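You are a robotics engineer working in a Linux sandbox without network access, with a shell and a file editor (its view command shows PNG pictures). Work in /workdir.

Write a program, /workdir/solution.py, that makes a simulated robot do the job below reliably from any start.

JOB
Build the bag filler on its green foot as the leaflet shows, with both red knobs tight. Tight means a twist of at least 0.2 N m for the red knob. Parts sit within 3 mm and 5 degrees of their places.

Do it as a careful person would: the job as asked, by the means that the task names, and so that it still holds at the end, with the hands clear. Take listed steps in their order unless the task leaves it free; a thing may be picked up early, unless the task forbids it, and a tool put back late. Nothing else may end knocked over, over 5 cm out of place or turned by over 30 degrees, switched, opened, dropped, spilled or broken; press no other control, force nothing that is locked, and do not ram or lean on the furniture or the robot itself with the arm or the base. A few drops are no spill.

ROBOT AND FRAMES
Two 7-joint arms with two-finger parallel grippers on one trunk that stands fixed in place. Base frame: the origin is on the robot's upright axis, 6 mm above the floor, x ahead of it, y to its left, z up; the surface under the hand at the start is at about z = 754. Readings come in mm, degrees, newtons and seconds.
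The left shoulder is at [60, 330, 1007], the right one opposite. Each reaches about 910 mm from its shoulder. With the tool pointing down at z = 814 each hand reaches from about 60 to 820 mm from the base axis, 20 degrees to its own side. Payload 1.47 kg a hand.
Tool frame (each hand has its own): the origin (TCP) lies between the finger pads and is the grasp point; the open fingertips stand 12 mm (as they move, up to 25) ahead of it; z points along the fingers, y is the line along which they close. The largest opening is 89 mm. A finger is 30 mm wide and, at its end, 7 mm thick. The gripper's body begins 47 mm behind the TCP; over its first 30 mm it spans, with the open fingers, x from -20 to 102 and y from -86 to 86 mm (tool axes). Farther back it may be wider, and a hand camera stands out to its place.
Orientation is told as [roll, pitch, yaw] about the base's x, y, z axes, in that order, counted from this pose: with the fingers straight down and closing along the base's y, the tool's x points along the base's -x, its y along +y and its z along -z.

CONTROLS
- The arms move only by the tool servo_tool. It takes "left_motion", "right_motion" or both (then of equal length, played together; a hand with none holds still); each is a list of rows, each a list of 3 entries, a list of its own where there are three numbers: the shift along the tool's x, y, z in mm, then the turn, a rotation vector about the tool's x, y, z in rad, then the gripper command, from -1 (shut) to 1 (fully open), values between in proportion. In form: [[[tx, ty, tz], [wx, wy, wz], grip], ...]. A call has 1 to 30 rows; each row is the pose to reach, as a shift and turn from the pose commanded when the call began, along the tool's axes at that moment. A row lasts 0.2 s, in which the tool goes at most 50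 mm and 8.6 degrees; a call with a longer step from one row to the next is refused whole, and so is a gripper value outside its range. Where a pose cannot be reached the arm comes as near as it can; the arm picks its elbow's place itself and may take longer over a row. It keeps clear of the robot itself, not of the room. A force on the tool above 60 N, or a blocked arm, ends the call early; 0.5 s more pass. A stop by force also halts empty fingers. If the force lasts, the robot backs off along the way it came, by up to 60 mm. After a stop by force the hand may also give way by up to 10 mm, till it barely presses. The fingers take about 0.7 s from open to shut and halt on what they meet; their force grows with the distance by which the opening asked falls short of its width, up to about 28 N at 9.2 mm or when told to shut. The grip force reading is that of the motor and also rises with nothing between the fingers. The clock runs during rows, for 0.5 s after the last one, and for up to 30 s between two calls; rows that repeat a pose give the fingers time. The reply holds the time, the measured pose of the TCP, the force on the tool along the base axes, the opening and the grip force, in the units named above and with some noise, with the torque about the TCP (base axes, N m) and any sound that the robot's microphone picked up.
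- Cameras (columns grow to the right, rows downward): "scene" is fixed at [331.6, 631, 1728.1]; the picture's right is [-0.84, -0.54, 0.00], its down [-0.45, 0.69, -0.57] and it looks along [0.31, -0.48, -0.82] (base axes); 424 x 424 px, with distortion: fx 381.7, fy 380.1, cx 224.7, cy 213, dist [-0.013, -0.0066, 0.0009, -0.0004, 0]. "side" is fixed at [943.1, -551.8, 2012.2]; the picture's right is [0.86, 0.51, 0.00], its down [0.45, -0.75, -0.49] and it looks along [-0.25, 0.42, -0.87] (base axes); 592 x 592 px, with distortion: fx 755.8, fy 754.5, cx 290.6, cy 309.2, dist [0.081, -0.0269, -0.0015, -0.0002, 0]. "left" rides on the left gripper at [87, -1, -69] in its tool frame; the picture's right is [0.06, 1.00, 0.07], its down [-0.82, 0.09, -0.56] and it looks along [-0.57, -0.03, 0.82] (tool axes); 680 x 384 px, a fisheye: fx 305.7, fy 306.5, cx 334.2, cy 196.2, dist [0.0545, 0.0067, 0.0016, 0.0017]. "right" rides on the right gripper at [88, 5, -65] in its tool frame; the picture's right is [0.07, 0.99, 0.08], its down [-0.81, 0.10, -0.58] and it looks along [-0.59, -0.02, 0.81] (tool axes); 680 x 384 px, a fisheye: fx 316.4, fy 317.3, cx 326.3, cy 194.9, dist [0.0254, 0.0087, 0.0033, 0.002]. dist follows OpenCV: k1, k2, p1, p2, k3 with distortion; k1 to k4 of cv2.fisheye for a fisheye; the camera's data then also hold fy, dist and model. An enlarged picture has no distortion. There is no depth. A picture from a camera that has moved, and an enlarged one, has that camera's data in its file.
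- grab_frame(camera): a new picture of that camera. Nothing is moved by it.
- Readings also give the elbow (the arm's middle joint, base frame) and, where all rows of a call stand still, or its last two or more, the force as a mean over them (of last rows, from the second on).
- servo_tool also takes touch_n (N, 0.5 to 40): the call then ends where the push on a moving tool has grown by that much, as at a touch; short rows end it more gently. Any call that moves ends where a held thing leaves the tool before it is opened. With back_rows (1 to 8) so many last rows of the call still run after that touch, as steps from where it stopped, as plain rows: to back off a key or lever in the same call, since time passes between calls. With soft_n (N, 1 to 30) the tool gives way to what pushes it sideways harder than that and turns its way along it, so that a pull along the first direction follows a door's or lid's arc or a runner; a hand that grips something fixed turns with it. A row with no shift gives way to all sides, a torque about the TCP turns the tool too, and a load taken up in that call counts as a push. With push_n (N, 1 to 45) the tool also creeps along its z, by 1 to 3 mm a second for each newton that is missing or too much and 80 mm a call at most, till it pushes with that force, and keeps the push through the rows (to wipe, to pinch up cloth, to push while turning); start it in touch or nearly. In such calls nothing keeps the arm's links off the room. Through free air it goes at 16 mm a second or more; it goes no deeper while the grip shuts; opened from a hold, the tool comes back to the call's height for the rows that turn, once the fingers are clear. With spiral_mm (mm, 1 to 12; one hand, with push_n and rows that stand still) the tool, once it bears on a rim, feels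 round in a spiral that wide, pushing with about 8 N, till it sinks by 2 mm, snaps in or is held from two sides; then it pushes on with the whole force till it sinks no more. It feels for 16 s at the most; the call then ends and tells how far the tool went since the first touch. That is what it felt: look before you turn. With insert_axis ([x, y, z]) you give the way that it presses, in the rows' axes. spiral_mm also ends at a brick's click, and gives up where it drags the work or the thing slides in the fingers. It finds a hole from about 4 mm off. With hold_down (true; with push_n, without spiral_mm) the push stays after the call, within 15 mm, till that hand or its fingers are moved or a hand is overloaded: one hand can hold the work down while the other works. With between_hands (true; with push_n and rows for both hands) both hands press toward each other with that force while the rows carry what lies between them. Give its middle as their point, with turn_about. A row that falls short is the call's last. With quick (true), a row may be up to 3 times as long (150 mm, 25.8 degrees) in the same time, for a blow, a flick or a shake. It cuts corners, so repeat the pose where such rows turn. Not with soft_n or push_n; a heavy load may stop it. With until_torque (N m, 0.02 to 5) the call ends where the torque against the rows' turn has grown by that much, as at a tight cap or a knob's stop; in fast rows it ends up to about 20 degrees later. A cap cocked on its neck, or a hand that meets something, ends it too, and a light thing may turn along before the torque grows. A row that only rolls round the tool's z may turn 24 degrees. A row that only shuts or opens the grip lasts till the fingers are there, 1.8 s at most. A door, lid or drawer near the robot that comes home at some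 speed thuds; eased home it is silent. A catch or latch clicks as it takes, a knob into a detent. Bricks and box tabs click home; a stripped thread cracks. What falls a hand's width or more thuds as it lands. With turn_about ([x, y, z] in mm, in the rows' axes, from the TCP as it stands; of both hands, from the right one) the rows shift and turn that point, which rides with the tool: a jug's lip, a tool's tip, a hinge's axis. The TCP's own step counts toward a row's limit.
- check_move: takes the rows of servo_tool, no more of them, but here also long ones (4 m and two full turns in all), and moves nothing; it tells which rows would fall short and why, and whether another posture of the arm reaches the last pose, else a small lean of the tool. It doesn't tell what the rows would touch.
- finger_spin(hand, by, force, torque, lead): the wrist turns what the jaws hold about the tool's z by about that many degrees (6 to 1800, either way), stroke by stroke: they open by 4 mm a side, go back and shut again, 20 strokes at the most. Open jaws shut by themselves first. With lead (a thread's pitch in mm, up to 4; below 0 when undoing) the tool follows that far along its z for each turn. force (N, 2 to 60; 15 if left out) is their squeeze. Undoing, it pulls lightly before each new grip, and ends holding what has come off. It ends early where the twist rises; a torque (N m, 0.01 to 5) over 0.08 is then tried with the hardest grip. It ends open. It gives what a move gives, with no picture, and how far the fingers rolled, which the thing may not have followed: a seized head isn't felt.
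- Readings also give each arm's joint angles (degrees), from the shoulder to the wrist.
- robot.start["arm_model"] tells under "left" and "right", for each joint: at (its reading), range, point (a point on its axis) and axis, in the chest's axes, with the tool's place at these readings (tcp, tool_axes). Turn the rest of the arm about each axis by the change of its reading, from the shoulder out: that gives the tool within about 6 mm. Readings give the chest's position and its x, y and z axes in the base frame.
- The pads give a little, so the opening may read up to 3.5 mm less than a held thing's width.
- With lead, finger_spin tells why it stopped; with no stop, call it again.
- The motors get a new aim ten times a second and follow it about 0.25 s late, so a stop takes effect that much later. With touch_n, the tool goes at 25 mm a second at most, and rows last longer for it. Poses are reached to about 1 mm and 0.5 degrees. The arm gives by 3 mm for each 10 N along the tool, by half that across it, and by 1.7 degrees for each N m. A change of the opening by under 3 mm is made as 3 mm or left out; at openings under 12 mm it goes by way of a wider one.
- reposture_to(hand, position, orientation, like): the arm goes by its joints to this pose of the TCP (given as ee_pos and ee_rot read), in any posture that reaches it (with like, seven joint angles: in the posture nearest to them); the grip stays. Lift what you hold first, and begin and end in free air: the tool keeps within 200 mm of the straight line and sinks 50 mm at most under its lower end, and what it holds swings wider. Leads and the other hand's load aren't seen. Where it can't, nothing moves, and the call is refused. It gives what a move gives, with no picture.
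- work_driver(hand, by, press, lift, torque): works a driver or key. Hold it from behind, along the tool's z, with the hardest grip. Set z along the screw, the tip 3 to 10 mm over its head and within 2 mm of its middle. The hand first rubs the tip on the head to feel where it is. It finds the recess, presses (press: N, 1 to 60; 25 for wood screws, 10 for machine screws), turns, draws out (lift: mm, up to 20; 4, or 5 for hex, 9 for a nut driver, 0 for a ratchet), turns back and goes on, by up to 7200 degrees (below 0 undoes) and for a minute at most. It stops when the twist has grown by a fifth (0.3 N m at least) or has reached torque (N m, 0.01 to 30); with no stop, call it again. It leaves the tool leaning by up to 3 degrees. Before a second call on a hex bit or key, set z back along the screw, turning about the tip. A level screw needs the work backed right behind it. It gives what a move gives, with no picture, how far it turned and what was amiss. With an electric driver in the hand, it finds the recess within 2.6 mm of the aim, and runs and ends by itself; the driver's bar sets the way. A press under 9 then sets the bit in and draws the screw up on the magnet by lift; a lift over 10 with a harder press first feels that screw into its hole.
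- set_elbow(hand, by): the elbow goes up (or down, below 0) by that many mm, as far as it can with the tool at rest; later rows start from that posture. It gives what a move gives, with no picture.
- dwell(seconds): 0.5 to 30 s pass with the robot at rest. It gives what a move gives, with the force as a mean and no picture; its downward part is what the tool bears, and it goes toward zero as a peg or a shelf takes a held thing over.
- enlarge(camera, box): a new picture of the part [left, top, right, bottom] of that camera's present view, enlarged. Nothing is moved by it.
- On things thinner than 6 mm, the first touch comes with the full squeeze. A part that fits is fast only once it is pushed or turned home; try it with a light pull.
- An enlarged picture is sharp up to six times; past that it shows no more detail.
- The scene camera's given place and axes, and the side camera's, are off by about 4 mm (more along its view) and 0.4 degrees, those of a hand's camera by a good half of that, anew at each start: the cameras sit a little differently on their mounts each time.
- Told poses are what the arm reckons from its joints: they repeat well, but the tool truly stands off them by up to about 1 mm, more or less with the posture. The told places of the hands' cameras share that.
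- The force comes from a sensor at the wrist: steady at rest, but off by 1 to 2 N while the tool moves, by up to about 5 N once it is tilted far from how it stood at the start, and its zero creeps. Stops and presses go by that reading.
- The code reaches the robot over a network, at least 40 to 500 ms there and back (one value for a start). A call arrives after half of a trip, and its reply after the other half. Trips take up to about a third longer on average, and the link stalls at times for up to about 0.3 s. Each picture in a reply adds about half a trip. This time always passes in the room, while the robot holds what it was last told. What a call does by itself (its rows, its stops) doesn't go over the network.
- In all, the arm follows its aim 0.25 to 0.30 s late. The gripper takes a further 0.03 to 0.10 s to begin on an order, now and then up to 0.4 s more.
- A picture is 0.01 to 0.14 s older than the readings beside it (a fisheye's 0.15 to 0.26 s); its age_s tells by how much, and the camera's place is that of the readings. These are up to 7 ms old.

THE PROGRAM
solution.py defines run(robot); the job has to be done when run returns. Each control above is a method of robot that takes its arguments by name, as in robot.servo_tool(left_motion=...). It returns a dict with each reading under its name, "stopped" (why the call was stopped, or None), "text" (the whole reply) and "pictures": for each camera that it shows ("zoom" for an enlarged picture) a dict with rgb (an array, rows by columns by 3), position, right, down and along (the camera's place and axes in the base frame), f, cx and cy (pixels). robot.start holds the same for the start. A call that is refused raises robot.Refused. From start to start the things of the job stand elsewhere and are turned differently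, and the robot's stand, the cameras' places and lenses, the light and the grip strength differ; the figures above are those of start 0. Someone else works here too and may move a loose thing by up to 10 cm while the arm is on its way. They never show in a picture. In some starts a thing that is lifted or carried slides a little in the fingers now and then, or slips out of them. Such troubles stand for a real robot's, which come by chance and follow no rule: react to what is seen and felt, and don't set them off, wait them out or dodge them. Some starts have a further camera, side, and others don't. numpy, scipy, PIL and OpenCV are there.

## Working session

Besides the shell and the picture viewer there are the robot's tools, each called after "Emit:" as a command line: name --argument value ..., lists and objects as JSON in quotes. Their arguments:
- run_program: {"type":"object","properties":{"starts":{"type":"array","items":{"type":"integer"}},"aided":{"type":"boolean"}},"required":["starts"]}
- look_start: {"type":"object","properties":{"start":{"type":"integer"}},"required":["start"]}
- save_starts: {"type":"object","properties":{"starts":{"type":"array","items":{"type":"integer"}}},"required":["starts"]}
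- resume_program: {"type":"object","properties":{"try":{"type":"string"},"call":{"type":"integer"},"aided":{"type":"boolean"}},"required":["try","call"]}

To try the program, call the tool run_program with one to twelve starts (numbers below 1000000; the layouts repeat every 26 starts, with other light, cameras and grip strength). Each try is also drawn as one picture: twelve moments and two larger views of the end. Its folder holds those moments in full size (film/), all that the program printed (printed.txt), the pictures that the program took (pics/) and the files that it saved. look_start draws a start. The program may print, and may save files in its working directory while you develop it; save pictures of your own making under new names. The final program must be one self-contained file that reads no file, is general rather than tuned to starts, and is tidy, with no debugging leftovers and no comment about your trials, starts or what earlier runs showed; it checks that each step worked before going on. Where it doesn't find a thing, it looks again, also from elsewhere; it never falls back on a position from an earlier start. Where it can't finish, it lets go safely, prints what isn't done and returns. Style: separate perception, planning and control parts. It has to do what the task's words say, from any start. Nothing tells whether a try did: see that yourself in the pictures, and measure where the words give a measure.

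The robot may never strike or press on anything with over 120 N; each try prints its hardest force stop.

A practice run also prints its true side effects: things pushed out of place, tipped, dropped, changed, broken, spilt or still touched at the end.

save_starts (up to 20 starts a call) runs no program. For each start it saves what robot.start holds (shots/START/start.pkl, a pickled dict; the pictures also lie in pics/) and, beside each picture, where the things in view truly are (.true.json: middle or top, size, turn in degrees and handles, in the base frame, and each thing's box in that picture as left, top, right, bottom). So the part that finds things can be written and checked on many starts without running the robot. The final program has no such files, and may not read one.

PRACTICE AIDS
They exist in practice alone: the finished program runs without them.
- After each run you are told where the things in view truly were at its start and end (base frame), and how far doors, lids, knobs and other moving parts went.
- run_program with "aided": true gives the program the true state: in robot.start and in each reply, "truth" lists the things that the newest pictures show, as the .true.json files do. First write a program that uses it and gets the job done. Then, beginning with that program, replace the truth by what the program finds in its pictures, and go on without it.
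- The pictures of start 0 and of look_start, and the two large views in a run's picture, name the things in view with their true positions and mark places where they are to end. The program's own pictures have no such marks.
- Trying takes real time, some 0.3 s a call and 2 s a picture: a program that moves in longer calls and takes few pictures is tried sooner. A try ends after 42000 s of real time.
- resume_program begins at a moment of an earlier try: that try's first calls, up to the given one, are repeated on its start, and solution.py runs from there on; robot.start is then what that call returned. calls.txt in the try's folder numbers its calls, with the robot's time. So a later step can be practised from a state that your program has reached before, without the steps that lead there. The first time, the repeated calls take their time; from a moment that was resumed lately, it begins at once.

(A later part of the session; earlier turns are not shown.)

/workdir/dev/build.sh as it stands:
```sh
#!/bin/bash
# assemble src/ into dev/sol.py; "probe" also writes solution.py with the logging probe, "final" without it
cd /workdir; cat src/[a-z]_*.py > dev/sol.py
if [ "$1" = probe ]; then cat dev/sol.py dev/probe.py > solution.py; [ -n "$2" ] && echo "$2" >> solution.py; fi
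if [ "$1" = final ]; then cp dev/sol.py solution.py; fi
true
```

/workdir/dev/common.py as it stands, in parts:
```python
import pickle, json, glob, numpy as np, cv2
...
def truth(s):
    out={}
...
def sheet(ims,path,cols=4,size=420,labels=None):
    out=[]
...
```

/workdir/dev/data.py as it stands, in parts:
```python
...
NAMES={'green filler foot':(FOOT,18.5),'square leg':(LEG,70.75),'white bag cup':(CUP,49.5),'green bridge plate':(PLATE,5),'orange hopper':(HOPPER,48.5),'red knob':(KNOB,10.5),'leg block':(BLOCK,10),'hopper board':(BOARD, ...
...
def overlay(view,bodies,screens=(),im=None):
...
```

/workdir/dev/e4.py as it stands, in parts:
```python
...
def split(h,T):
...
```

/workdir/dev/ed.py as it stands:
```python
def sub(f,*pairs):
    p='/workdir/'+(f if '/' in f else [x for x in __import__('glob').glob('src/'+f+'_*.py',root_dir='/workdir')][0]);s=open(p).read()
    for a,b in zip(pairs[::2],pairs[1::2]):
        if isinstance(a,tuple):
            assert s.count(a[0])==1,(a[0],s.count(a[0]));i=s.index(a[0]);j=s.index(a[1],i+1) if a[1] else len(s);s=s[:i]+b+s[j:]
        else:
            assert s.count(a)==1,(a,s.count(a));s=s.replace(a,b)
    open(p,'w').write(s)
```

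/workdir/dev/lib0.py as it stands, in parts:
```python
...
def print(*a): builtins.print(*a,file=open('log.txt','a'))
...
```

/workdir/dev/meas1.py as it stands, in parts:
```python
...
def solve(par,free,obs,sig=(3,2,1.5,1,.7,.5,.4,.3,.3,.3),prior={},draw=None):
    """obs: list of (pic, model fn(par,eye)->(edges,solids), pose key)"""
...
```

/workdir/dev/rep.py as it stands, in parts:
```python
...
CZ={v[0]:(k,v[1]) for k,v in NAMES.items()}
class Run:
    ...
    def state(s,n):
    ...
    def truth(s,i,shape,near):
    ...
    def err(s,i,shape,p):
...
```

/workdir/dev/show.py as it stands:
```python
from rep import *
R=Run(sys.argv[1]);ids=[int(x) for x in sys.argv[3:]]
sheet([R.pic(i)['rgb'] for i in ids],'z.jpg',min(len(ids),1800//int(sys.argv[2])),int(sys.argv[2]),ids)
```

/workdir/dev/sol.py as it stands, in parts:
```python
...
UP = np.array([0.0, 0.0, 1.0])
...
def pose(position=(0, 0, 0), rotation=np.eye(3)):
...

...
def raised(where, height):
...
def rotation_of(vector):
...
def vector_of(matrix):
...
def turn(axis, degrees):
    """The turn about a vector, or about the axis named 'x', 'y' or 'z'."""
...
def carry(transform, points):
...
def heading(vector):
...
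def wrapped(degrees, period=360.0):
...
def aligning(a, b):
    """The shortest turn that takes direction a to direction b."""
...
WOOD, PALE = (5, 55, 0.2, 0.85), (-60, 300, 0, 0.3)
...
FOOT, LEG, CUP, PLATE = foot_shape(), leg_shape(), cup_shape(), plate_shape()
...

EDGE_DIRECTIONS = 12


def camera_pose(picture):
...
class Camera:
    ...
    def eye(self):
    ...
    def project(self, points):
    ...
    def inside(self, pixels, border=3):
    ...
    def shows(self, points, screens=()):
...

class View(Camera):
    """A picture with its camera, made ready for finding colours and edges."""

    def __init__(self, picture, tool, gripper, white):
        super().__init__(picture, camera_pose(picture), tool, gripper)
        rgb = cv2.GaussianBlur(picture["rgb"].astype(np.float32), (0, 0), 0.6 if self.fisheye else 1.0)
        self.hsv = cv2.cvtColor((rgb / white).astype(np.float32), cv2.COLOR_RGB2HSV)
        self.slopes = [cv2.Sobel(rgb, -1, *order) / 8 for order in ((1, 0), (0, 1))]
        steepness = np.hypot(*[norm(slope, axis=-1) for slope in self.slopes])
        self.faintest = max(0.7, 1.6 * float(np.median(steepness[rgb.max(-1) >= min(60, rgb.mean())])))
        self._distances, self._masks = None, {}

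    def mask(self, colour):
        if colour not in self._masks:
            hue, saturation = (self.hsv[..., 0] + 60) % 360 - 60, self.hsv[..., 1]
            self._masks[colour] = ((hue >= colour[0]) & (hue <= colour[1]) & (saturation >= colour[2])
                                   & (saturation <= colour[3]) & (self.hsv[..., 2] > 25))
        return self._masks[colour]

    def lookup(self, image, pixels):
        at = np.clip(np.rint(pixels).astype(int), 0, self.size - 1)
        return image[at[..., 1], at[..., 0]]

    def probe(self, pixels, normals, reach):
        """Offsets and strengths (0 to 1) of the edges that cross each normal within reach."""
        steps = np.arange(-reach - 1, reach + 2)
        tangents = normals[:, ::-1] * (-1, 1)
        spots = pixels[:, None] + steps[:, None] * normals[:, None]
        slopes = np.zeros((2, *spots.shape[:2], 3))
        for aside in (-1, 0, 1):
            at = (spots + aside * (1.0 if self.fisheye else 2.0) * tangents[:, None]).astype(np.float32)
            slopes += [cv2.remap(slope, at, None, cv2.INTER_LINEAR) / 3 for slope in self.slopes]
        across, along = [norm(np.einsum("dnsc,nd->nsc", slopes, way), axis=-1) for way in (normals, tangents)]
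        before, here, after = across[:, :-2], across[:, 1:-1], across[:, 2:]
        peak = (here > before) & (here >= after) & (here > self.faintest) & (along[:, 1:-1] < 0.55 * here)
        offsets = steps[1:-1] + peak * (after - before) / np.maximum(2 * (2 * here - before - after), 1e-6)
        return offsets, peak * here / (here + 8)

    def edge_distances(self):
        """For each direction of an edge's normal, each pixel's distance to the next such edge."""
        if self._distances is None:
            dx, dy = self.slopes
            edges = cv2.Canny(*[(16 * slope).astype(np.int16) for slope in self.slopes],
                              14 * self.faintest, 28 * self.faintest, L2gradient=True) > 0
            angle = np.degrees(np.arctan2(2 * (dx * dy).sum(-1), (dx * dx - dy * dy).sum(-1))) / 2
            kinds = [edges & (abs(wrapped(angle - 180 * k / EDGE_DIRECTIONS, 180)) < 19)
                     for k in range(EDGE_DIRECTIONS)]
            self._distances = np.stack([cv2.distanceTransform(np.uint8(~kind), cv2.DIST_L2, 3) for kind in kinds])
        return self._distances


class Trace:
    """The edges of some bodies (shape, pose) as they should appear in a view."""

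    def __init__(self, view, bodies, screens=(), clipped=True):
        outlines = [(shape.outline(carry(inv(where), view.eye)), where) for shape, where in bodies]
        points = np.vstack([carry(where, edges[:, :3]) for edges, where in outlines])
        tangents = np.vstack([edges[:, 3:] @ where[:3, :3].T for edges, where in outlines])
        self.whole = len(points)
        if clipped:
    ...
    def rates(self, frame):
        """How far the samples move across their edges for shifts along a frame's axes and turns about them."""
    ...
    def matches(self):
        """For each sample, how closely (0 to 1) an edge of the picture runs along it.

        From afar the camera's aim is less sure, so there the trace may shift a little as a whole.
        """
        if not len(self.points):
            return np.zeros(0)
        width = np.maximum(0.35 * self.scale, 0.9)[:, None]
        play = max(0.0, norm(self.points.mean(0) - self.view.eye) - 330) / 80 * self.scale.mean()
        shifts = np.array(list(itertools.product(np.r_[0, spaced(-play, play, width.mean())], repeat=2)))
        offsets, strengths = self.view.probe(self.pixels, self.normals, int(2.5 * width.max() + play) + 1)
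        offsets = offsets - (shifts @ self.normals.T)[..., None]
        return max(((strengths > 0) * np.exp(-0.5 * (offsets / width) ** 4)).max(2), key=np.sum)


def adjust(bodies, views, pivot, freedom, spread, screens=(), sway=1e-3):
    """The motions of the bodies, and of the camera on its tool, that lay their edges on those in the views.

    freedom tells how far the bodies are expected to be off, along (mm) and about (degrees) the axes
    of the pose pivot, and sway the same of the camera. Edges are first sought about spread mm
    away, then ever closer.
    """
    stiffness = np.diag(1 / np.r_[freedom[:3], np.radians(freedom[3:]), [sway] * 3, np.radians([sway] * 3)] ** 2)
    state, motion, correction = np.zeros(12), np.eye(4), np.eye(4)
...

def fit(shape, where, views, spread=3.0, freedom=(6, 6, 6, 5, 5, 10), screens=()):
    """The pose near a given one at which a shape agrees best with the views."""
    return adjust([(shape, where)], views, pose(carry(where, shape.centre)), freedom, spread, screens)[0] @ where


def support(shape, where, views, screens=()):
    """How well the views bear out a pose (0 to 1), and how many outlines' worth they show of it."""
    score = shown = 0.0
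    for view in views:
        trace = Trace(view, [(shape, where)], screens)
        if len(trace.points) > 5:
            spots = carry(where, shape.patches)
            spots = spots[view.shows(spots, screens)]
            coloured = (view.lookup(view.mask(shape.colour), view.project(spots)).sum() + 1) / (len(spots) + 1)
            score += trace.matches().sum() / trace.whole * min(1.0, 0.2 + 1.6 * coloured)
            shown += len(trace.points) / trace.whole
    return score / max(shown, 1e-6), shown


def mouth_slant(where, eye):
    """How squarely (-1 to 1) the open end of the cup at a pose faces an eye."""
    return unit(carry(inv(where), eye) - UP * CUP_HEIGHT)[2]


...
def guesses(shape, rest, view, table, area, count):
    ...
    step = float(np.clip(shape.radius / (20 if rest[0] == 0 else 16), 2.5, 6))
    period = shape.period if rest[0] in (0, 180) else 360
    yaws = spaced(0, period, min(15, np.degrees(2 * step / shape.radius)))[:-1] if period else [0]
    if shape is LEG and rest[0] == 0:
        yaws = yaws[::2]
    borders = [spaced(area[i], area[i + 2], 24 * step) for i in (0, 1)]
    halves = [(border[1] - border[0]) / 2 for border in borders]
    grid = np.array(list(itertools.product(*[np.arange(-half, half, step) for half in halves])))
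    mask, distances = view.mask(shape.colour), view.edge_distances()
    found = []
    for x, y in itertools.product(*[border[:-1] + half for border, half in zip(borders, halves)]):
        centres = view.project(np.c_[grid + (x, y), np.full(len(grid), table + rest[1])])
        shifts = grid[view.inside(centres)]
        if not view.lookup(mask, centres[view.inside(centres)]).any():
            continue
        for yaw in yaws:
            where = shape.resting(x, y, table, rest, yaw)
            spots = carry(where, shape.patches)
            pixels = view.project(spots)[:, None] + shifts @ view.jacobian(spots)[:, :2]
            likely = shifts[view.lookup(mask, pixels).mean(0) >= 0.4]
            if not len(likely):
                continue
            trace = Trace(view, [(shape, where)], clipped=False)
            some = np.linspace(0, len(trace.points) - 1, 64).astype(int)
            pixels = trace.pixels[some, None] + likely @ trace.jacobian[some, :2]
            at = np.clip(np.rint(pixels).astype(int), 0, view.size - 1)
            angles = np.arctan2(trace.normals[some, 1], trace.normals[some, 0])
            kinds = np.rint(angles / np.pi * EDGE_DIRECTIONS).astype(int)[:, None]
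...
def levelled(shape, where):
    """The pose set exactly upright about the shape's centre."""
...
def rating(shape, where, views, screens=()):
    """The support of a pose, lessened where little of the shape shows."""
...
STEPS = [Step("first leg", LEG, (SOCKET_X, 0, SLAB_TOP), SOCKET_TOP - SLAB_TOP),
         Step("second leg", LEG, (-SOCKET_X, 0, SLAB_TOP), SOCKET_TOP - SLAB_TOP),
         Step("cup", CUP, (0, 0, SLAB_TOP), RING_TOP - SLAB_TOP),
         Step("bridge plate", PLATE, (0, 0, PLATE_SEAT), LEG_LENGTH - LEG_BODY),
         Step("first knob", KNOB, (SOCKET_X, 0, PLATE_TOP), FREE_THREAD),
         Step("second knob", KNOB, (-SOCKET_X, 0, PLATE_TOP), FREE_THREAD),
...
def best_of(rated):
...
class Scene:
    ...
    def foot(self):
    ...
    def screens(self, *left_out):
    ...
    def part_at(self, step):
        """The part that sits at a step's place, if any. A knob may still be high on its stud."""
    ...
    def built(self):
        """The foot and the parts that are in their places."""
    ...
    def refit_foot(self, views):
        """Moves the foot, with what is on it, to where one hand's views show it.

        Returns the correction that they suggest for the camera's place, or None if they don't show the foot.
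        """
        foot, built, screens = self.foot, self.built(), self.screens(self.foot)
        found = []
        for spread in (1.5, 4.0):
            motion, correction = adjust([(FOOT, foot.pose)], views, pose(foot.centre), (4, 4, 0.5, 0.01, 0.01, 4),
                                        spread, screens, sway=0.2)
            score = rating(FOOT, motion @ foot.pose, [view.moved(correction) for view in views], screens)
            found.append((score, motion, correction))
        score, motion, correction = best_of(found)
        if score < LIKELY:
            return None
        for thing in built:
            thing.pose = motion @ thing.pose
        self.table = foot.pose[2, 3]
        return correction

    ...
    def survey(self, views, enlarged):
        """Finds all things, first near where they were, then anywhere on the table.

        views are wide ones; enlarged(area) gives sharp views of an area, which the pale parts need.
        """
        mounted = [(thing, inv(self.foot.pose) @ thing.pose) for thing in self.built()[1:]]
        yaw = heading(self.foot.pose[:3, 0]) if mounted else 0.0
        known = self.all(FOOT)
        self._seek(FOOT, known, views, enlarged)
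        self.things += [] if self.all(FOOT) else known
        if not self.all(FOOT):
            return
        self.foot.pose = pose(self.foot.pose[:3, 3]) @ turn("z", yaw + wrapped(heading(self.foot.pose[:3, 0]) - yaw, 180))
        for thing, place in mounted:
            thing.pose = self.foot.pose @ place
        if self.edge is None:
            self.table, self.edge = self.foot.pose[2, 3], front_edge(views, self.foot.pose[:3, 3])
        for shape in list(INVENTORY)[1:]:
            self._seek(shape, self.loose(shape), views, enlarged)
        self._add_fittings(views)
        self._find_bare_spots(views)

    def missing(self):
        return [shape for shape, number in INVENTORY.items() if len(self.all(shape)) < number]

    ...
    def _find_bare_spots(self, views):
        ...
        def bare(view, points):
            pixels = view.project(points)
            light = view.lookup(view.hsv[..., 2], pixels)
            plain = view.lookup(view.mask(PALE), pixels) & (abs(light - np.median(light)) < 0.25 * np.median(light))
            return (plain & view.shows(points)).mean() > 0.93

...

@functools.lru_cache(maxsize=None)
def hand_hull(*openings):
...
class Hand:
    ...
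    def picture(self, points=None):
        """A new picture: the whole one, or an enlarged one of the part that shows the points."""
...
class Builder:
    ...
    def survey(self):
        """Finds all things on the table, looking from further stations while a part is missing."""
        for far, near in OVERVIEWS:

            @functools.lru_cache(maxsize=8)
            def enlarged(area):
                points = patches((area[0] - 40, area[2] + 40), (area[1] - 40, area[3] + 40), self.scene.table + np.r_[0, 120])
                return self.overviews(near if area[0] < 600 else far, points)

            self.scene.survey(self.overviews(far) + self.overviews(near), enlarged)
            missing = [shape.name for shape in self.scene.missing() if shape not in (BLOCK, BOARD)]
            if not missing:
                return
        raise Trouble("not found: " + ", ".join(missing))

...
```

```bash
cd /workdir/dev; grep -n "def overlay" -A12 data.py; grep -n "def sheet" -A8 common.py; V=1 W=130 ./lg 015_start128 208 217 | grep -v mounted; cat > k2.py <<'E'
from rep import *
from common import sheet
R=Run('015_start128');sc,a,e=R.state(43);V=a[0]
for v in V:
    w=fit(FOOT,sc.foot.pose,[v],4.0,screens=sc.screens(sc.foot));print(v.id,w[:3,3].round(1),np.degrees(vector_of(w)).round(2),np.round(support(FOOT,w,[v],sc.screens(sc.foot)),2),v.picture['age_s'] if 'age_s' in v.picture else '')
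for n in (3,4,12,21,32):
  sc,a,e=R.state(n)
  for v in a[0]:
    w=fit(FOOT,sc.foot.pose,[v],4.0,screens=sc.screens(sc.foot));print(n,v.id,w[:3,3].round(1),np.degrees(vector_of(w)).round(2),np.round(support(FOOT,w,[v],sc.screens(sc.foot)),2))
E
python k2.py
```

```text
20:def overlay(view,bodies,screens=(),im=None):
21-    im=view.picture['rgb'].copy() if im is None else im
22-    for b in bodies:
23-        t=Trace(view,[b],screens)
24-        for u,m in zip(t.pixels,t.matches()): cv2.circle(im,tuple(int(x) for x in np.round(u*8)),4 if view.fisheye else 11,(0,255,255) if m>.5 else (255,0,255),-1,cv2.LINE_AA,3)
25-    return im
9:def sheet(ims,path,cols=4,size=420,labels=None):
10-    out=[]
11-    for i,im in enumerate(ims):
12-        k=size/max(im.shape[:2]);im=cv2.resize(im,None,fx=k,fy=k,interpolation=cv2.INTER_AREA if k<1 else cv2.INTER_CUBIC)
13-        c=np.zeros((size,size,3),np.uint8);c[:im.shape[0],:im.shape[1]]=im[:size,:size]
14-        cv2.putText(c,str(labels[i] if labels else i),(4,18),0,.6,(255,255,0),2);out.append(c)
15-    while len(out)%cols: out.append(out[0]*0)
16-    cv2.imwrite(path,np.vstack([np.hstack(out[i:i+cols]) for i in range(0,len(out),cols)])[:,:,::-1])
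518s #208 . r 2 [583.4 56.5 922.1] [-0.4 0.0 -144.4] F [-0.3 -0.1 3.0] [-0.05 0.1 0.01] w 52.0 J [-16. 73. 9.] 
520s #209 . r 2 [583.1 56.3 922.1] [-0.3 0.0 -144.4] F [-0.1 0.1 0.2] [-0.01 -0.03 0.02] w 73.6 J [-16. 73. 9.] 
521s #210 . r 4 [583.2 56.4 952.7] [-0.4 0.2 -144.4] F [0.1 0.0 0.1] [-0.01 -0.02 0.01] w 73.6 J [-16. 78. 8.] 
526s #211 . r 16 [390.9 -400.6 1090.4] [0.2 0.3 168.0] F [-0.3 0.0 0.4] [-0.01 -0.06 0.01] w 73.6 J [0. 84. -1.] 
526s #211 > inspect left
527s #212 . l 2 [390.4 400.4 1089.6] [0.2 0.1 -168.0] F [0.3 0.0 -0.2] [0.01 0.01 0.01] w 88.9 J [-24. 91. 25.] 
534s #213 . l 27 [541.1 79.5 1017.4] [14.7 -3.9 -103.0] F [0.4 0.1 -0.2] [-0.02 0.03 -0.01] w 88.9 J [1. 52. 104.] 
541s #215 . l 23 [583.7 57.6 1024.2] [-0.2 0.0 119.7] F [0.1 0.2 -0.1] [-0.03 -0.01 0.0] w 88.9 J [13. 81. -40.] 
542s #216 . l 2 [584.9 57.0 1024.0] [0.3 -0.2 117.8] F [0.1 0.5 -0.2] [-0.07 0.0 0.02] w 88.9 J [13. 82. -43.] 
542s #217 =refit_foot[43] pic82 0.52 cam [-0. -0. -0.2] [-0.3 -1.7 -0.3] 0s foot@[584. 59.5 777.5] tilt 0.0 err [-1. 2.5 -2.5] (0)
542s #217 > locate left knob
81 [583.5  61.1 757.3] [ 3.07  0.69 35.42] [0.56 0.66] 0.253
82 [584.5  59.  757.6] [-0.09 -0.39 35.1 ] [0.62 0.53] 0.231
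3 46 [660.8 110.3 763.7] [ 0.17 -0.15 35.57] [0.9 1. ]
3 47 [661.9 111.7 763.7] [-0.17 -0.64 35.51] [0.75 1.  ]
4 49 [585.6  58.3 762.5] [-0.4  -0.22 35.25] [0.8 1. ]
4 50 [585.6  58.6 762.1] [ 0.15 -0.45 35.21] [0.9 1. ]
12 57 [585.6  58.6 762.1] [ 0.18 -0.46 35.25] [0.87 0.91]
12 58 [585.6  58.5 762.8] [-0.39 -0.2  35.26] [0.82 0.89]
21 65 [583.8  56.1 760.9] [-0.39  0.19 35.72] [0.69 0.81]
21 66 [584.5  57.6 759.8] [ 0.38  0.16 35.77] [0.74 0.79]
32 73 [584.2  57.  760.2] [ 0.09  0.22 35.8 ] [0.68 0.68]
32 74 [584.   57.  760.5] [-0.28 -0.17 35.85] [0.7  0.63]
```

```bash
cd /workdir/dev; cat > k2.py <<'E'
from rep import *
from common import sheet
R=Run('015_start128');sc,a,e=R.state(43);V=a[0]
good=R.rec[12]['after'][0][1];print(sc.foot.pose[:3,3],heading(sc.foot.pose[:3,0]),good[:3,3],heading(good[:3,0]))
scr=sc.screens(sc.foot)
for v in V:
    w=fit(FOOT,good,[v],1.0,screens=scr);print(v.id,w[:3,3].round(1),np.degrees(vector_of(w)).round(2),np.round(support(FOOT,w,[v],scr),2))
sheet([overlay(v,[(FOOT,e['after'][0][1])],scr) for v in V],'z.jpg',2,680)
E
python k2.py
```

```text
[584.19  57.11 760.5 ] 35.846964863006036 [585.51  58.58 762.22] 35.22385610083888
81 [585.2  58.5 758.2] [-1.91 -0.27 35.14] [0.55 0.65]
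82 [584.5  59.  757.6] [-0.09 -0.39 35.1 ] [0.62 0.53]
```

View /workdir/dev/z.jpg

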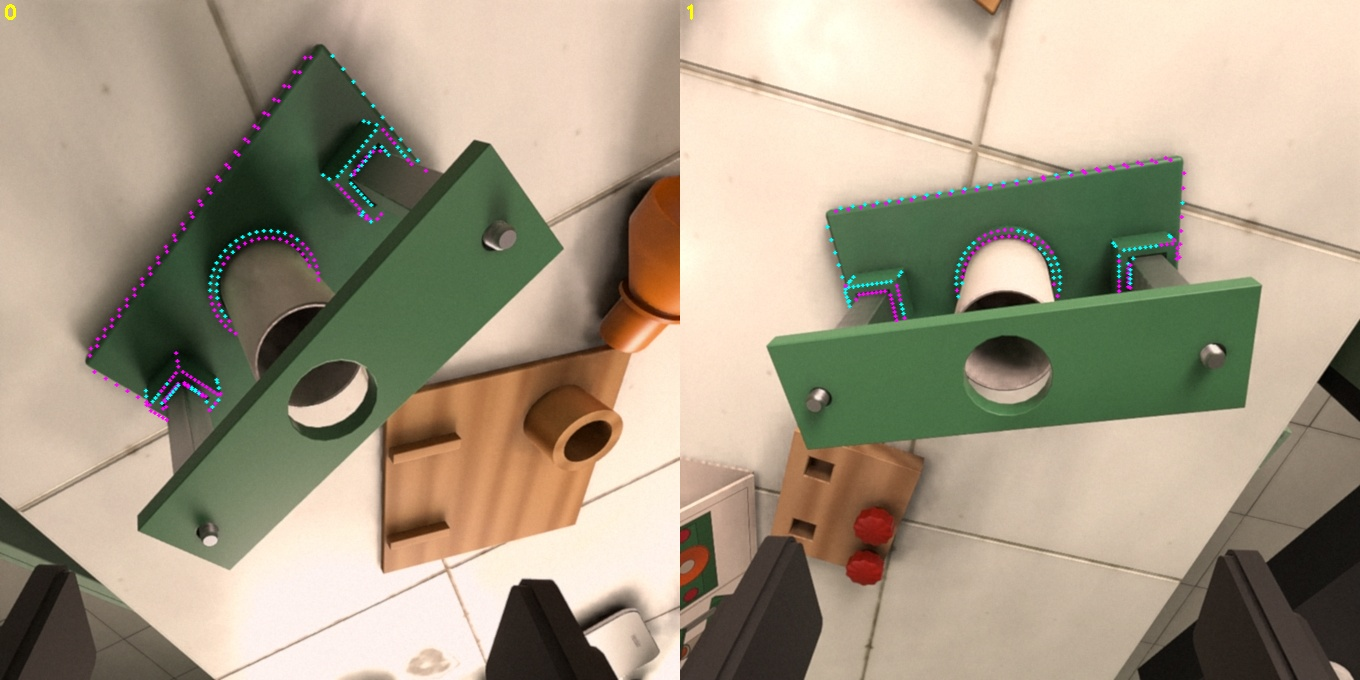

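```bash
cd /workdir/dev; sed -n 1,19p data.py; cat > k3.py <<'E'
from data import *
for s in range(26):
    T=truth(s);d={t['name']:t for t in T}
    if s in(0,24): print([ (t['name'],t.get('size')) for t in T if t['name'] not in NAMES]); print(d.get('bag filler leaflet'))
    L=d.get('bag filler leaflet');B=d.get('leg block');F=d['green filler foot']
    if L and B:
        W=pose(L['centre'])@turn('z',L['yaw']);print(s,L['centre'],L['yaw'],'block',carry(inv(W),B['centre']).round(),'foot',carry(inv(W),F['centre']).round())
E
python k3.py; python show.py 015_start113 680 6 8
```

```text
import os; os.environ['OMP_NUM_THREADS']=os.environ['OPENBLAS_NUM_THREADS']='1'
from common import *
from sol import *
import time,sys
cv2.setNumThreads(1)
np.set_printoptions(suppress=True,precision=2,linewidth=170)
RUNS=sorted(glob.glob('/workdir/runs/007_*')+glob.glob('/workdir/runs/008_*'))
NAMES={'green filler foot':(FOOT,18.5),'square leg':(LEG,70.75),'white bag cup':(CUP,49.5),'green bridge plate':(PLATE,5),'orange hopper':(HOPPER,48.5),'red knob':(KNOB,10.5),'leg block':(BLOCK,10),'hopper board':(BOARD,23)}
def loadrun(r):
    P=pickle.load(open(r+'/pics.pkl','rb'));tr={}
    for p in P:
        for t in p['truth'] or []:
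            if not any(k[0]==t['name'] and norm(np.array(k[1])-t['centre'])<8 for k in tr): tr[t['name'],tuple(t['centre'])]=t
    W={p['cam']:white_of(p['rgb']) for p in P if p.get('tag')=='survey'}
    return P,list(tr.values()),W
def mkview(p,W,mount=None,screen=True):
    C=camera_pose(p)
    if mount is not None: C=C@mount[p['cam']]
    return View(p,C,W[p['cam']],[(gripper_boxes(p.get('w',0)),p['tool'])] if screen and 'tool' in p else [])
[]
None
5 [725.0, 324.0, 883.0] -90.0 block [ 270. -195. -123.] foot [ 481. -167. -114.]
7 [748.0, 324.0, 893.0] -91.0 block [ 264. -186. -122.] foot [ 421. -100. -114.]
8 [769.0, 517.0, 889.0] -86.0 block [ 221. -183. -123.] foot [ 405.  -77. -115.]
13 [720.0, 455.0, 886.0] -90.0 block [ 225. -196. -123.] foot [ 450. -163. -115.]
15 [709.0, 509.0, 897.0] -75.0 block [ 228. -201. -123.] foot [ 429. -164. -114.]
16 [806.0, 275.0, 888.0] -98.0 block [ 267. -218. -123.] foot [ 440. -184. -114.]
19 [705.0, 439.0, 889.0] -82.0 block [ 228. -218. -123.] foot [ 426. -144. -114.]
[('bag filler leaflet', [420.0, 193.0, 265.0])]
{'name': 'bag filler leaflet', 'centre': [727.0, 531.0, 894.0], 'size': [420.0, 193.0, 265.0], 'yaw': -74.0, 'tilt': 0, 'foot_top_z': [762.0, 1027.0], 'box': [340, 206, 706, 492]}
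24 [727.0, 531.0, 894.0] -74.0 block [ 201. -174. -122.] foot [ 386. -179. -114.]
```

View /workdir/dev/z.jpg

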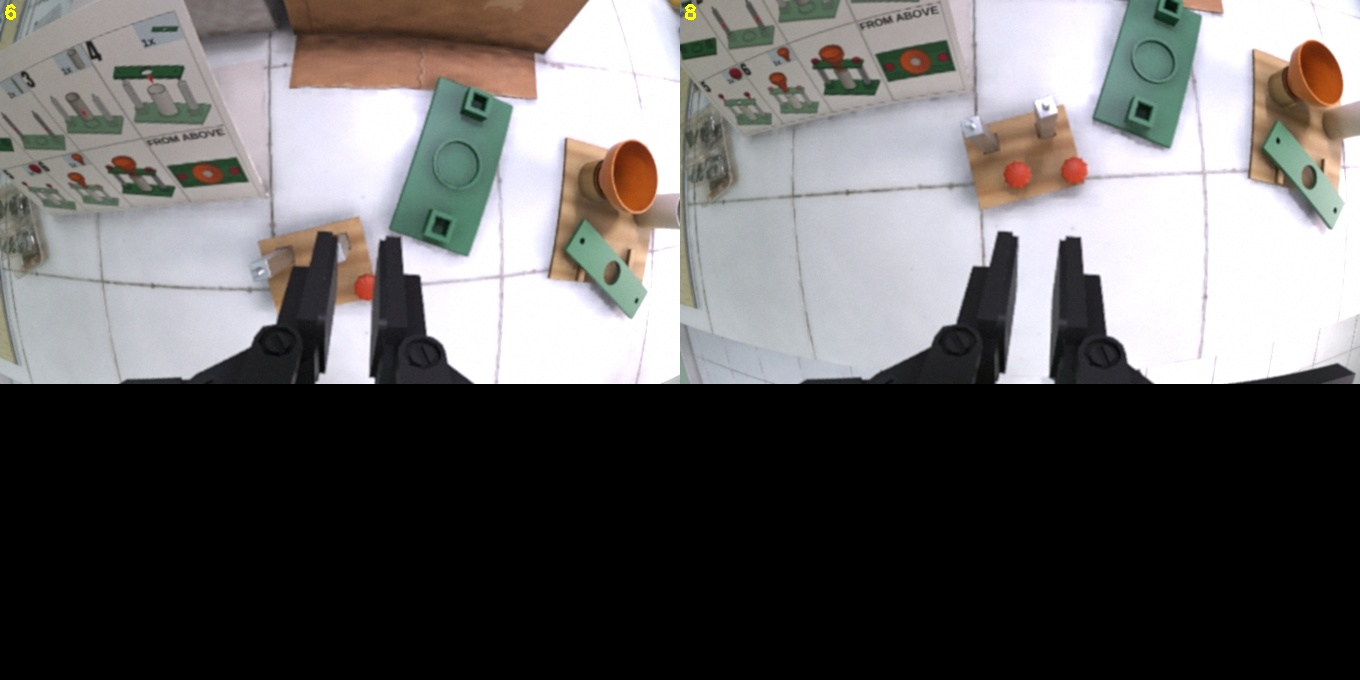

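```bash
cd /workdir/dev; python -V; cp sol.py sol_old.py; cat > e1.py <<'E'
from ed import sub
sub('c',('class View(Camera):','    def lookup(self'),'''class View(Camera):
    """A picture with its camera, for finding colours and edges. white is the picture's colour cast."""

    def __init__(self, picture, tool, gripper, white):
        super().__init__(picture, camera_pose(picture), tool, gripper)
        self.white = white

    def smoothed(self):
        return cv2.GaussianBlur(self.picture["rgb"].astype(np.float32), (0, 0), 0.6 if self.fisheye else 1.0)

    @functools.cached_property
    def hsv(self):
        return cv2.cvtColor((self.smoothed() / self.white).astype(np.float32), cv2.COLOR_RGB2HSV)

    @functools.cached_property
    def slopes(self):
        return [cv2.Sobel(self.smoothed(), -1, *order) / 8 for order in ((1, 0), (0, 1))]

    @functools.cached_property
    def faintest(self):
        """The least slope that stands out of the picture's grain."""
        rgb, steepness = self.smoothed(), np.hypot(*[norm(slope, axis=-1) for slope in self.slopes])
        return max(0.7, 1.6 * float(np.median(steepness[rgb.max(-1) >= min(60, rgb.mean())])))

    def coloured(self, colour, pixels):
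        hue, saturation, light = np.moveaxis(self.lookup(self.hsv, pixels), -1, 0)
        return (((hue - colour[0]) % 360 <= colour[1] - colour[0])
                & (saturation >= colour[2]) & (saturation <= colour[3]) & (light > 25))

    def tints(self, points):
        """Hue and saturation at some points, as the angles and sizes of complex numbers."""
        hue, saturation, _ = self.lookup(self.hsv, self.project(points)).T
        return saturation * np.exp(1j * np.radians(hue))

''',
('    def edge_distances(self):','class Trace:'),'''    @functools.cached_property
    def edge_distances(self):
        """For each direction of an edge's normal, each pixel's distance to the next such edge."""
        dx, dy = self.slopes
        edges = cv2.Canny(*[(16 * slope).astype(np.int16) for slope in self.slopes],
                          14 * self.faintest, 28 * self.faintest, L2gradient=True) > 0
        angle = np.degrees(np.arctan2(2 * (dx * dy).sum(-1), (dx * dx - dy * dy).sum(-1))) / 2
        kinds = [edges & (abs(wrapped(angle - 180 * k / EDGE_DIRECTIONS, 180)) < 19) for k in range(EDGE_DIRECTIONS)]
        return np.stack([cv2.distanceTransform(np.uint8(~kind), cv2.DIST_L2, 3) for kind in kinds])


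''',
'''        return max(((strengths > 0) * np.exp(-0.5 * (offsets / width) ** 4)).max(2), key=np.sum)''',
'''        clear = slopes > self.view.faintest * (0.8 + 0.22 * width)
        return max((clear * np.exp(-0.5 * (offsets / width) ** 4)).max(2), key=np.sum)''',
'''        offsets, strengths = self.view.probe(''','''        offsets, slopes = self.view.probe(''',
'''"""Offsets and strengths (0 to 1) of the edges''','''"""Offsets and slopes of the edges''',
'''        return offsets, peak * here / (here + 8)''','''        return offsets, peak * here''',
('def adjust(','def fit('),'''def adjust(bodies, views, pivot, freedom, spread, screens=(), sway=1e-3, cameras=None):
    """The motions of the bodies, and of each camera on its tool, that lay their edges on those in the views.

    freedom tells how far the bodies are expected to be off, along (mm) and about (degrees) the axes
    of the pose pivot, and sway the same of a camera. cameras numbers each view's camera, if there
    are several. Edges are first sought about spread mm away, then ever closer.
    """
    cameras = cameras or [0] * len(views)
    motions = [np.eye(4)] * (max(cameras) + 2)
    leeway = np.array([freedom] + [[sway] * 6] * (max(cameras) + 1)) * np.repeat([1, np.pi / 180], 3)
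    stiffness, state = np.diag(1 / leeway.ravel() ** 2), np.zeros(leeway.size)
    for width in [*np.geomspace(spread, 0.25, 2 + int(3 * np.log(spread / 0.25))), 0.2]:
        probes, moved = [], [(shape, motions[0] @ where) for shape, where in bodies]
        for view, camera in zip(views, cameras):
            trace = Trace(view.moved(motions[camera + 1]), moved, screens)
            if len(trace.points) > 5:
                sigma = np.clip(width * trace.scale, 0.8, 30)[:, None]
                rows = np.zeros((len(sigma), *leeway.shape))
                rows[:, 0], rows[:, camera + 1] = trace.rates(pivot @ pose(state[:3])), -trace.rates(view.tool)
                edges = view.probe(trace.pixels, trace.normals, int(2.5 * sigma.max()) + 1)
                probes.append((rows.reshape(len(sigma), -1), sigma, *edges))
        step = np.zeros(leeway.size)
        for _ in range(4):
            matrix, vector = stiffness.copy(), -stiffness @ state
            for rows, sigma, offsets, slopes in probes:
                weights = slopes / (slopes + 8) * np.exp(-0.5 * ((offsets - (rows @ step)[:, None]) / sigma) ** 2)
                total = weights.sum(1) + 1e-9
                trust = total / (total + 0.1) / (4 * sigma[:, 0] ** 2)
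                matrix += rows.T @ (rows * trust[:, None])
                vector += rows.T @ (trust * (weights * offsets).sum(1) / total)
            step = np.linalg.solve(matrix, vector)
        state += step
        motions = [pose(part[:3], rotation_of(part[3:])) for part in state.reshape(-1, 6)]
        motions[0] = pivot @ motions[0] @ inv(pivot)
    return motions


''',
('def support(','def mouth_slant'),'''def colour_support(shape, where, view, screens):
    """How well (0 to 1) a shape shows its colour in a view and stands out by it from what is round it."""
    spots = carry(where, shape.patches)
    spots = spots[view.shows(spots, screens)]
    share = (view.coloured(shape.colour, view.project(spots)).sum() + 1) / (len(spots) + 1)
    if len(spots) and shape.colour is not PALE:
        centre = carry(where, shape.centre)
        halo = carry(pose(centre) @ aligning(UP, centre - view.eye), 1.3 * shape.radius * HALO)
        share = min(share, 1 - (abs(view.tints(halo) - np.median(view.tints(spots))) < 0.12).mean())
    return min(1.0, 0.2 + 1.6 * share)


def support(shape, where, views, screens=()):
    """How well the views bear out a pose (0 to 1), and how many outlines' worth they show of it."""
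    score = shown = 0.0
    for view in views:
        trace = Trace(view, [(shape, where)], screens)
        if len(trace.points) > 5:
            score += trace.matches().sum() / trace.whole * colour_support(shape, where, view, screens)
            shown += len(trace.points) / trace.whole
    return score / max(shown, 1e-6), shown


''',
'''EDGE_DIRECTIONS = 12
''','''EDGE_DIRECTIONS = 12
HALO = np.array([turn("z", angle)[:3, 0] for angle in range(0, 360, 15)])
''',
'''    mask, distances = view.mask(shape.colour), view.edge_distances()
    found = []''','''    distances, found = view.edge_distances, []''',
'''view.lookup(mask, centres[view.inside(centres)])''','''view.coloured(shape.colour, centres[view.inside(centres)])''',
'''view.lookup(mask, pixels)''','''view.coloured(shape.colour, pixels)''')
sub('d','view.lookup(view.mask(PALE), pixels)','view.coloured(PALE, pixels)',
('        foot, built, screens = self.foot, self.built(), self.screens(self.foot)','        score, motion, correction = best_of(found)'),
'''        foot, built, found = self.foot, self.built(), []
        for height, spread in ((0, 1.5), (0, 4.0), (3, 3.0), (-3, 3.0)):
            bodies = [(thing.shape, raised(thing.pose, height)) for thing in built]
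            motion, correction = adjust(bodies, views, pose(foot.centre), (4, 4, 1, 0.01, 0.01, 4), spread,
                                        self.screens(*built), sway=0.2)
            motion, corrected = raised(motion, height), [view.moved(correction) for view in views]
            found.append((rating(FOOT, motion @ foot.pose, corrected, self.screens(foot)), motion, correction))
''',
'''        self.foot.pose = pose(self.foot.pose[:3, 3]) @ turn("z", yaw''','''        views, enlarged = self._aligned(views, enlarged)
        self.foot.pose = pose(self.foot.pose[:3, 3]) @ turn("z", yaw''',
'''    def missing(self):''','''    def _aligned(self, views, enlarged):
        """The wide and the enlarged views, with each camera's aim so corrected that they agree on the foot."""
        foot = self.foot
        foot.pose = levelled(FOOT, foot.pose)
        motion, *corrections = adjust([(FOOT, foot.pose)], views, pose(foot.centre), (6, 6, 6, 0.01, 0.01, 3), 4.0,
                                      self.screens(foot), sway=0.3, cameras=range(len(views)))
        foot.pose = motion @ foot.pose

        def corrected(view):
            return view.moved(corrections[np.argmin([norm(view.eye - wide.eye) for wide in views])])

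        return list(map(corrected, views)), lambda area: list(map(corrected, enlarged(area)))

    def missing(self):''')
sub('f','@functools.lru_cache(maxsize=8)','@functools.lru_cache(maxsize=None)')
E
python e1.py; ./build.sh; grep -n "def aligning" -A8 sol.py; cat w9.py | tail -15
```

```text
Python 3.13.15
78:def aligning(a, b):
79-    """The shortest turn that takes direction a to direction b."""
80-    axis = np.cross(a, b)
81-    if norm(axis) < 1e-9:
82-        axis = np.cross(a, (0.3, 0.9, 0.1))
83-    return turn(axis, angle_between(a, b))
84-
85-
86-def gap(a, b):
from rep import *
np.set_printoptions(legacy='1.25')
for d in sorted(glob.glob('/workdir/runs/012*')):
    R=Run(os.path.basename(d));o=[]
    for n,e in enumerate(R.rec):
        if e['f']=='pin_down' and e['things'][e['a'][0][1]][0]=='cup' or e['f']=='refit_mounted' and e['a'][0][1]==2 and len(o)<5:
            sc,a,e=R.state(n);c=sc.all(CUP)[0];p=e['after'][sc.things.index(c)][1]
            o.append((a[1][1].id,round(mouth_evidence(p,a[1],sc.screens(c)),1)))
    print(d[-8:],o)
    sc,V,enl=R.survey_args(0);t0=time.time();sc.survey(V,enl);print('  ',round(time.time()-t0),'s',len(R.used),[(t.shape.name[:4],round(norm(R.err(V[1].id,t.shape,t.pose)),1)) for t in sc.things if t.shape in CZ and R.truth(V[1].id,t.shape,t.pose)])
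```

```bash
cd /workdir/dev; sed -i 's/^from sol import \*/exec("from %s import *"%os.environ.get("SOL","sol"))/' data.py; cat > reg.py <<'E'
from rep import *
from multiprocessing import Pool
kinds=sys.argv[2].split(',')
def one(d):
    R=Run(os.path.basename(d));o={}
    for n,e in enumerate(R.rec):
        if e['f'] not in kinds: continue
        sc,a,e=R.state(n);f=e['f']
        th=a[0] if isinstance(a[0],Thing) else sc.foot if f in('refit_foot','refit_built') else sc.part_at(a[0])
        V=[x for x in a if isinstance(x,View)] or [x for x in a if isinstance(x,list)][0]
        t0=time.time();r=getattr(sc,f)(*a,**e['k'])
        if f=='refit_foot': r=0 if r is None else rating(FOOT,th.pose,[v.moved(r) for v in V],sc.screens(th))
        if f in('pin_down','refit_mounted'): r=rating(th.shape,th.pose,V,sc.screens(th))
        er=R.err(V[-1].id,th.shape,th.pose) if th.shape in CZ else None
        o[d[-12:],n]=(f,th.shape.name,float(r),np.full(3,np.nan) if er is None else er,time.time()-t0)
    return o
if __name__=='__main__':
    ds=[d for p in sys.argv[1].split(',') for d in sorted(glob.glob('/workdir/runs/'+p+'*')) if os.path.exists(d+'/rec.pkl')]
    O={}
    for o in Pool(2).imap(one,ds): O.update(o)
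    pickle.dump(O,open('reg_%s.pkl'%os.environ.get('SOL','sol'),'wb'))
    for k in sorted({v[:2] for v in O.values()}):
        E=[(kk,v) for kk,v in O.items() if v[:2]==k];S=np.array([v[2] for _,v in E]);D=np.array([norm(v[3]) for _,v in E]);ok=D<10
        print(*k,len(E),'score',np.percentile(S[ok],[0,10,50]).round(2),'err',np.percentile(D[ok],[50,90,100]).round(1),'bad',S[D>=10].round(2),'t %.1f'%np.mean([v[4] for _,v in E]),E[np.argmin(S+9*~ok)][0])
E
(time SOL=sol_old python reg.py 014,015 refit_foot,pin_down,refit_held,refit_built) 2>&1 | grep -v -e user -e sys
```

```text
pin_down cup 15 score [0.8  0.84 0.93] err [0.8 1.6 1.9] bad [] t 0.2 ('015_start105', 98)
pin_down hopper 15 score [0.65 0.77 0.83] err [1.3 2.1 2.1] bad [] t 0.2 ('/014_start16', 72)
pin_down knob 24 score [0.71 0.89 0.95] err [0.9 1.3 3.6] bad [0.52 0.54 0.43 0.56 0.64] t 0.5 ('015_start128', 56)
pin_down leg 24 score [0.83 0.84 0.87] err [0.9 1.4 1.8] bad [] t 0.2 ('015_start110', 14)
pin_down plate 26 score [0.72 0.77 0.87] err [1.1 1.6 2.2] bad [] t 0.1 ('015_start110', 115)
refit_built foot 81 score [0.62 0.66 0.79] err [0.9 1.7 5.5] bad [] t 0.0 ('/014_start13', 43)
refit_foot foot 129 score [0.52 0.66 0.76] err [1.  1.8 6. ] bad [0.] t 0.1 ('015_start128', 43)
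refit_held cup 38 score [0.95 1.01 1.05] err [0.8 1.5 1.9] bad [] t 0.1 ('015_start110', 38)
refit_held hopper 30 score [0.77 0.87 0.98] err [1.  3.2 3.4] bad [] t 0.1 ('s/014_start4', 75)
refit_held knob 38 score [0.92 0.95 1.  ] err [0.9 1.3 3.9] bad [] t 0.1 ('/014_start13', 54)
refit_held leg 76 score [0.85 0.93 0.98] err [0.9 1.8 3. ] bad [] t 0.1 ('015_start110', 11)
refit_held plate 34 score [0.9  0.96 1.  ] err [1.  1.5 2.1] bad [] t 0.1 ('/014_start24', 41)

real	0m55.291s
```

```bash
cd /workdir/dev; (time python reg.py 014,015 refit_foot,pin_down,refit_held,refit_built) 2>&1 | grep -v -e user -e sys
```

```text
pin_down cup 15 score [0.8  0.84 0.92] err [0.8 1.6 1.9] bad [] t 0.2 ('015_start105', 98)
pin_down hopper 15 score [0.65 0.77 0.83] err [1.3 2.1 2.1] bad [] t 0.3 ('/014_start16', 72)
pin_down knob 24 score [0.65 0.88 0.93] err [0.9 1.3 3.6] bad [0.05 0.05 0.02 0.04 0.04] t 0.5 ('015_start128', 56)
pin_down leg 24 score [0.83 0.83 0.86] err [0.9 1.5 1.8] bad [] t 0.3 ('015_start105', 9)
pin_down plate 26 score [0.72 0.77 0.87] err [1.1 1.6 2.2] bad [] t 0.2 ('015_start110', 115)
refit_built foot 81 score [0.62 0.66 0.78] err [0.9 1.7 5.5] bad [] t 0.1 ('/014_start13', 43)
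refit_foot foot 129 score [0.   0.61 0.75] err [0.9 1.9 6. ] bad [0.] t 0.6 ('015_start128', 43)
refit_held cup 38 score [0.95 1.   1.05] err [0.8 1.5 1.9] bad [] t 0.1 ('015_start110', 38)
refit_held hopper 30 score [0.77 0.87 0.98] err [1.  3.2 3.4] bad [] t 0.2 ('s/014_start4', 75)
refit_held knob 38 score [0.84 0.9  0.95] err [0.9 1.3 3.9] bad [] t 0.1 ('015_start107', 57)
refit_held leg 76 score [0.85 0.93 0.98] err [0.9 1.8 3. ] bad [] t 0.1 ('015_start110', 11)
refit_held plate 34 score [0.79 0.94 1.  ] err [1.  1.5 2.1] bad [] t 0.1 ('015_start107', 44)

real	1m18.132s
```

```bash
cd /workdir/dev; cat > k2.py <<'E'
from rep import *
from common import sheet
R=Run('015_start128');sc,a,e=R.state(43);V=a[0]
good=R.rec[12]['after'][0][1]
scr=sc.screens(sc.foot);pl=good@pose(STEPS[3].place)
for v in V:
    print((inv(v.tool)@v.camera@inv(camera_pose(v.picture))@v.tool)[:3,3])
    for dz in (0,3):
        w=fit(FOOT,raised(good,dz),[v],4.0,(4,4,.1,.01,.01,1),screens=scr);print(v.id,w[:3,3].round(1),np.degrees(vector_of(w)).round(2),np.round(support(FOOT,w,[v],scr),2))
    w=fit(PLATE,pl,[v],4.0,(4,4,4,.01,.01,1));print('plate',(w-pl)[:3,3].round(1),np.degrees(vector_of(w)).round(2),np.round(support(PLATE,w,[v]),2))
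w=fit(PLATE,pl,V,4.0,(4,4,4,.01,.01,1));print('plate',(w-pl)[:3,3].round(1),np.degrees(vector_of(w)).round(2),np.round(support(PLATE,w,V),2))
sheet([overlay(v,[(FOOT,good),(PLATE,pl)]) for v in V],'z.jpg',2,680)
E
python k2.py
```

```text
[ 1.85  0.19 -0.2 ]
81 [584.1  61.2 762.2] [ 0.   -0.01 35.42] [0.44 0.66]
81 [584.3  62.5 765.2] [ 0.   -0.01 35.4 ] [0.44 0.67]
plate [-1.3 -1.  -4.3] [ 0.   -0.01 35.19] [0.7 1. ]
[ 1.85  0.19 -0.2 ]
82 [585.   58.5 762.2] [ 0.   -0.01 35.1 ] [0.46 0.54]
82 [586.9  59.1 765.2] [ 0.   -0.01 35.3 ] [0.4  0.53]
plate [-1.6 -0.  -3.9] [ 0.   -0.01 35.23] [0.73 1.  ]
plate [-1.5 -0.4 -3.4] [ 0.   -0.01 35.23] [0.62 2.  ]
```

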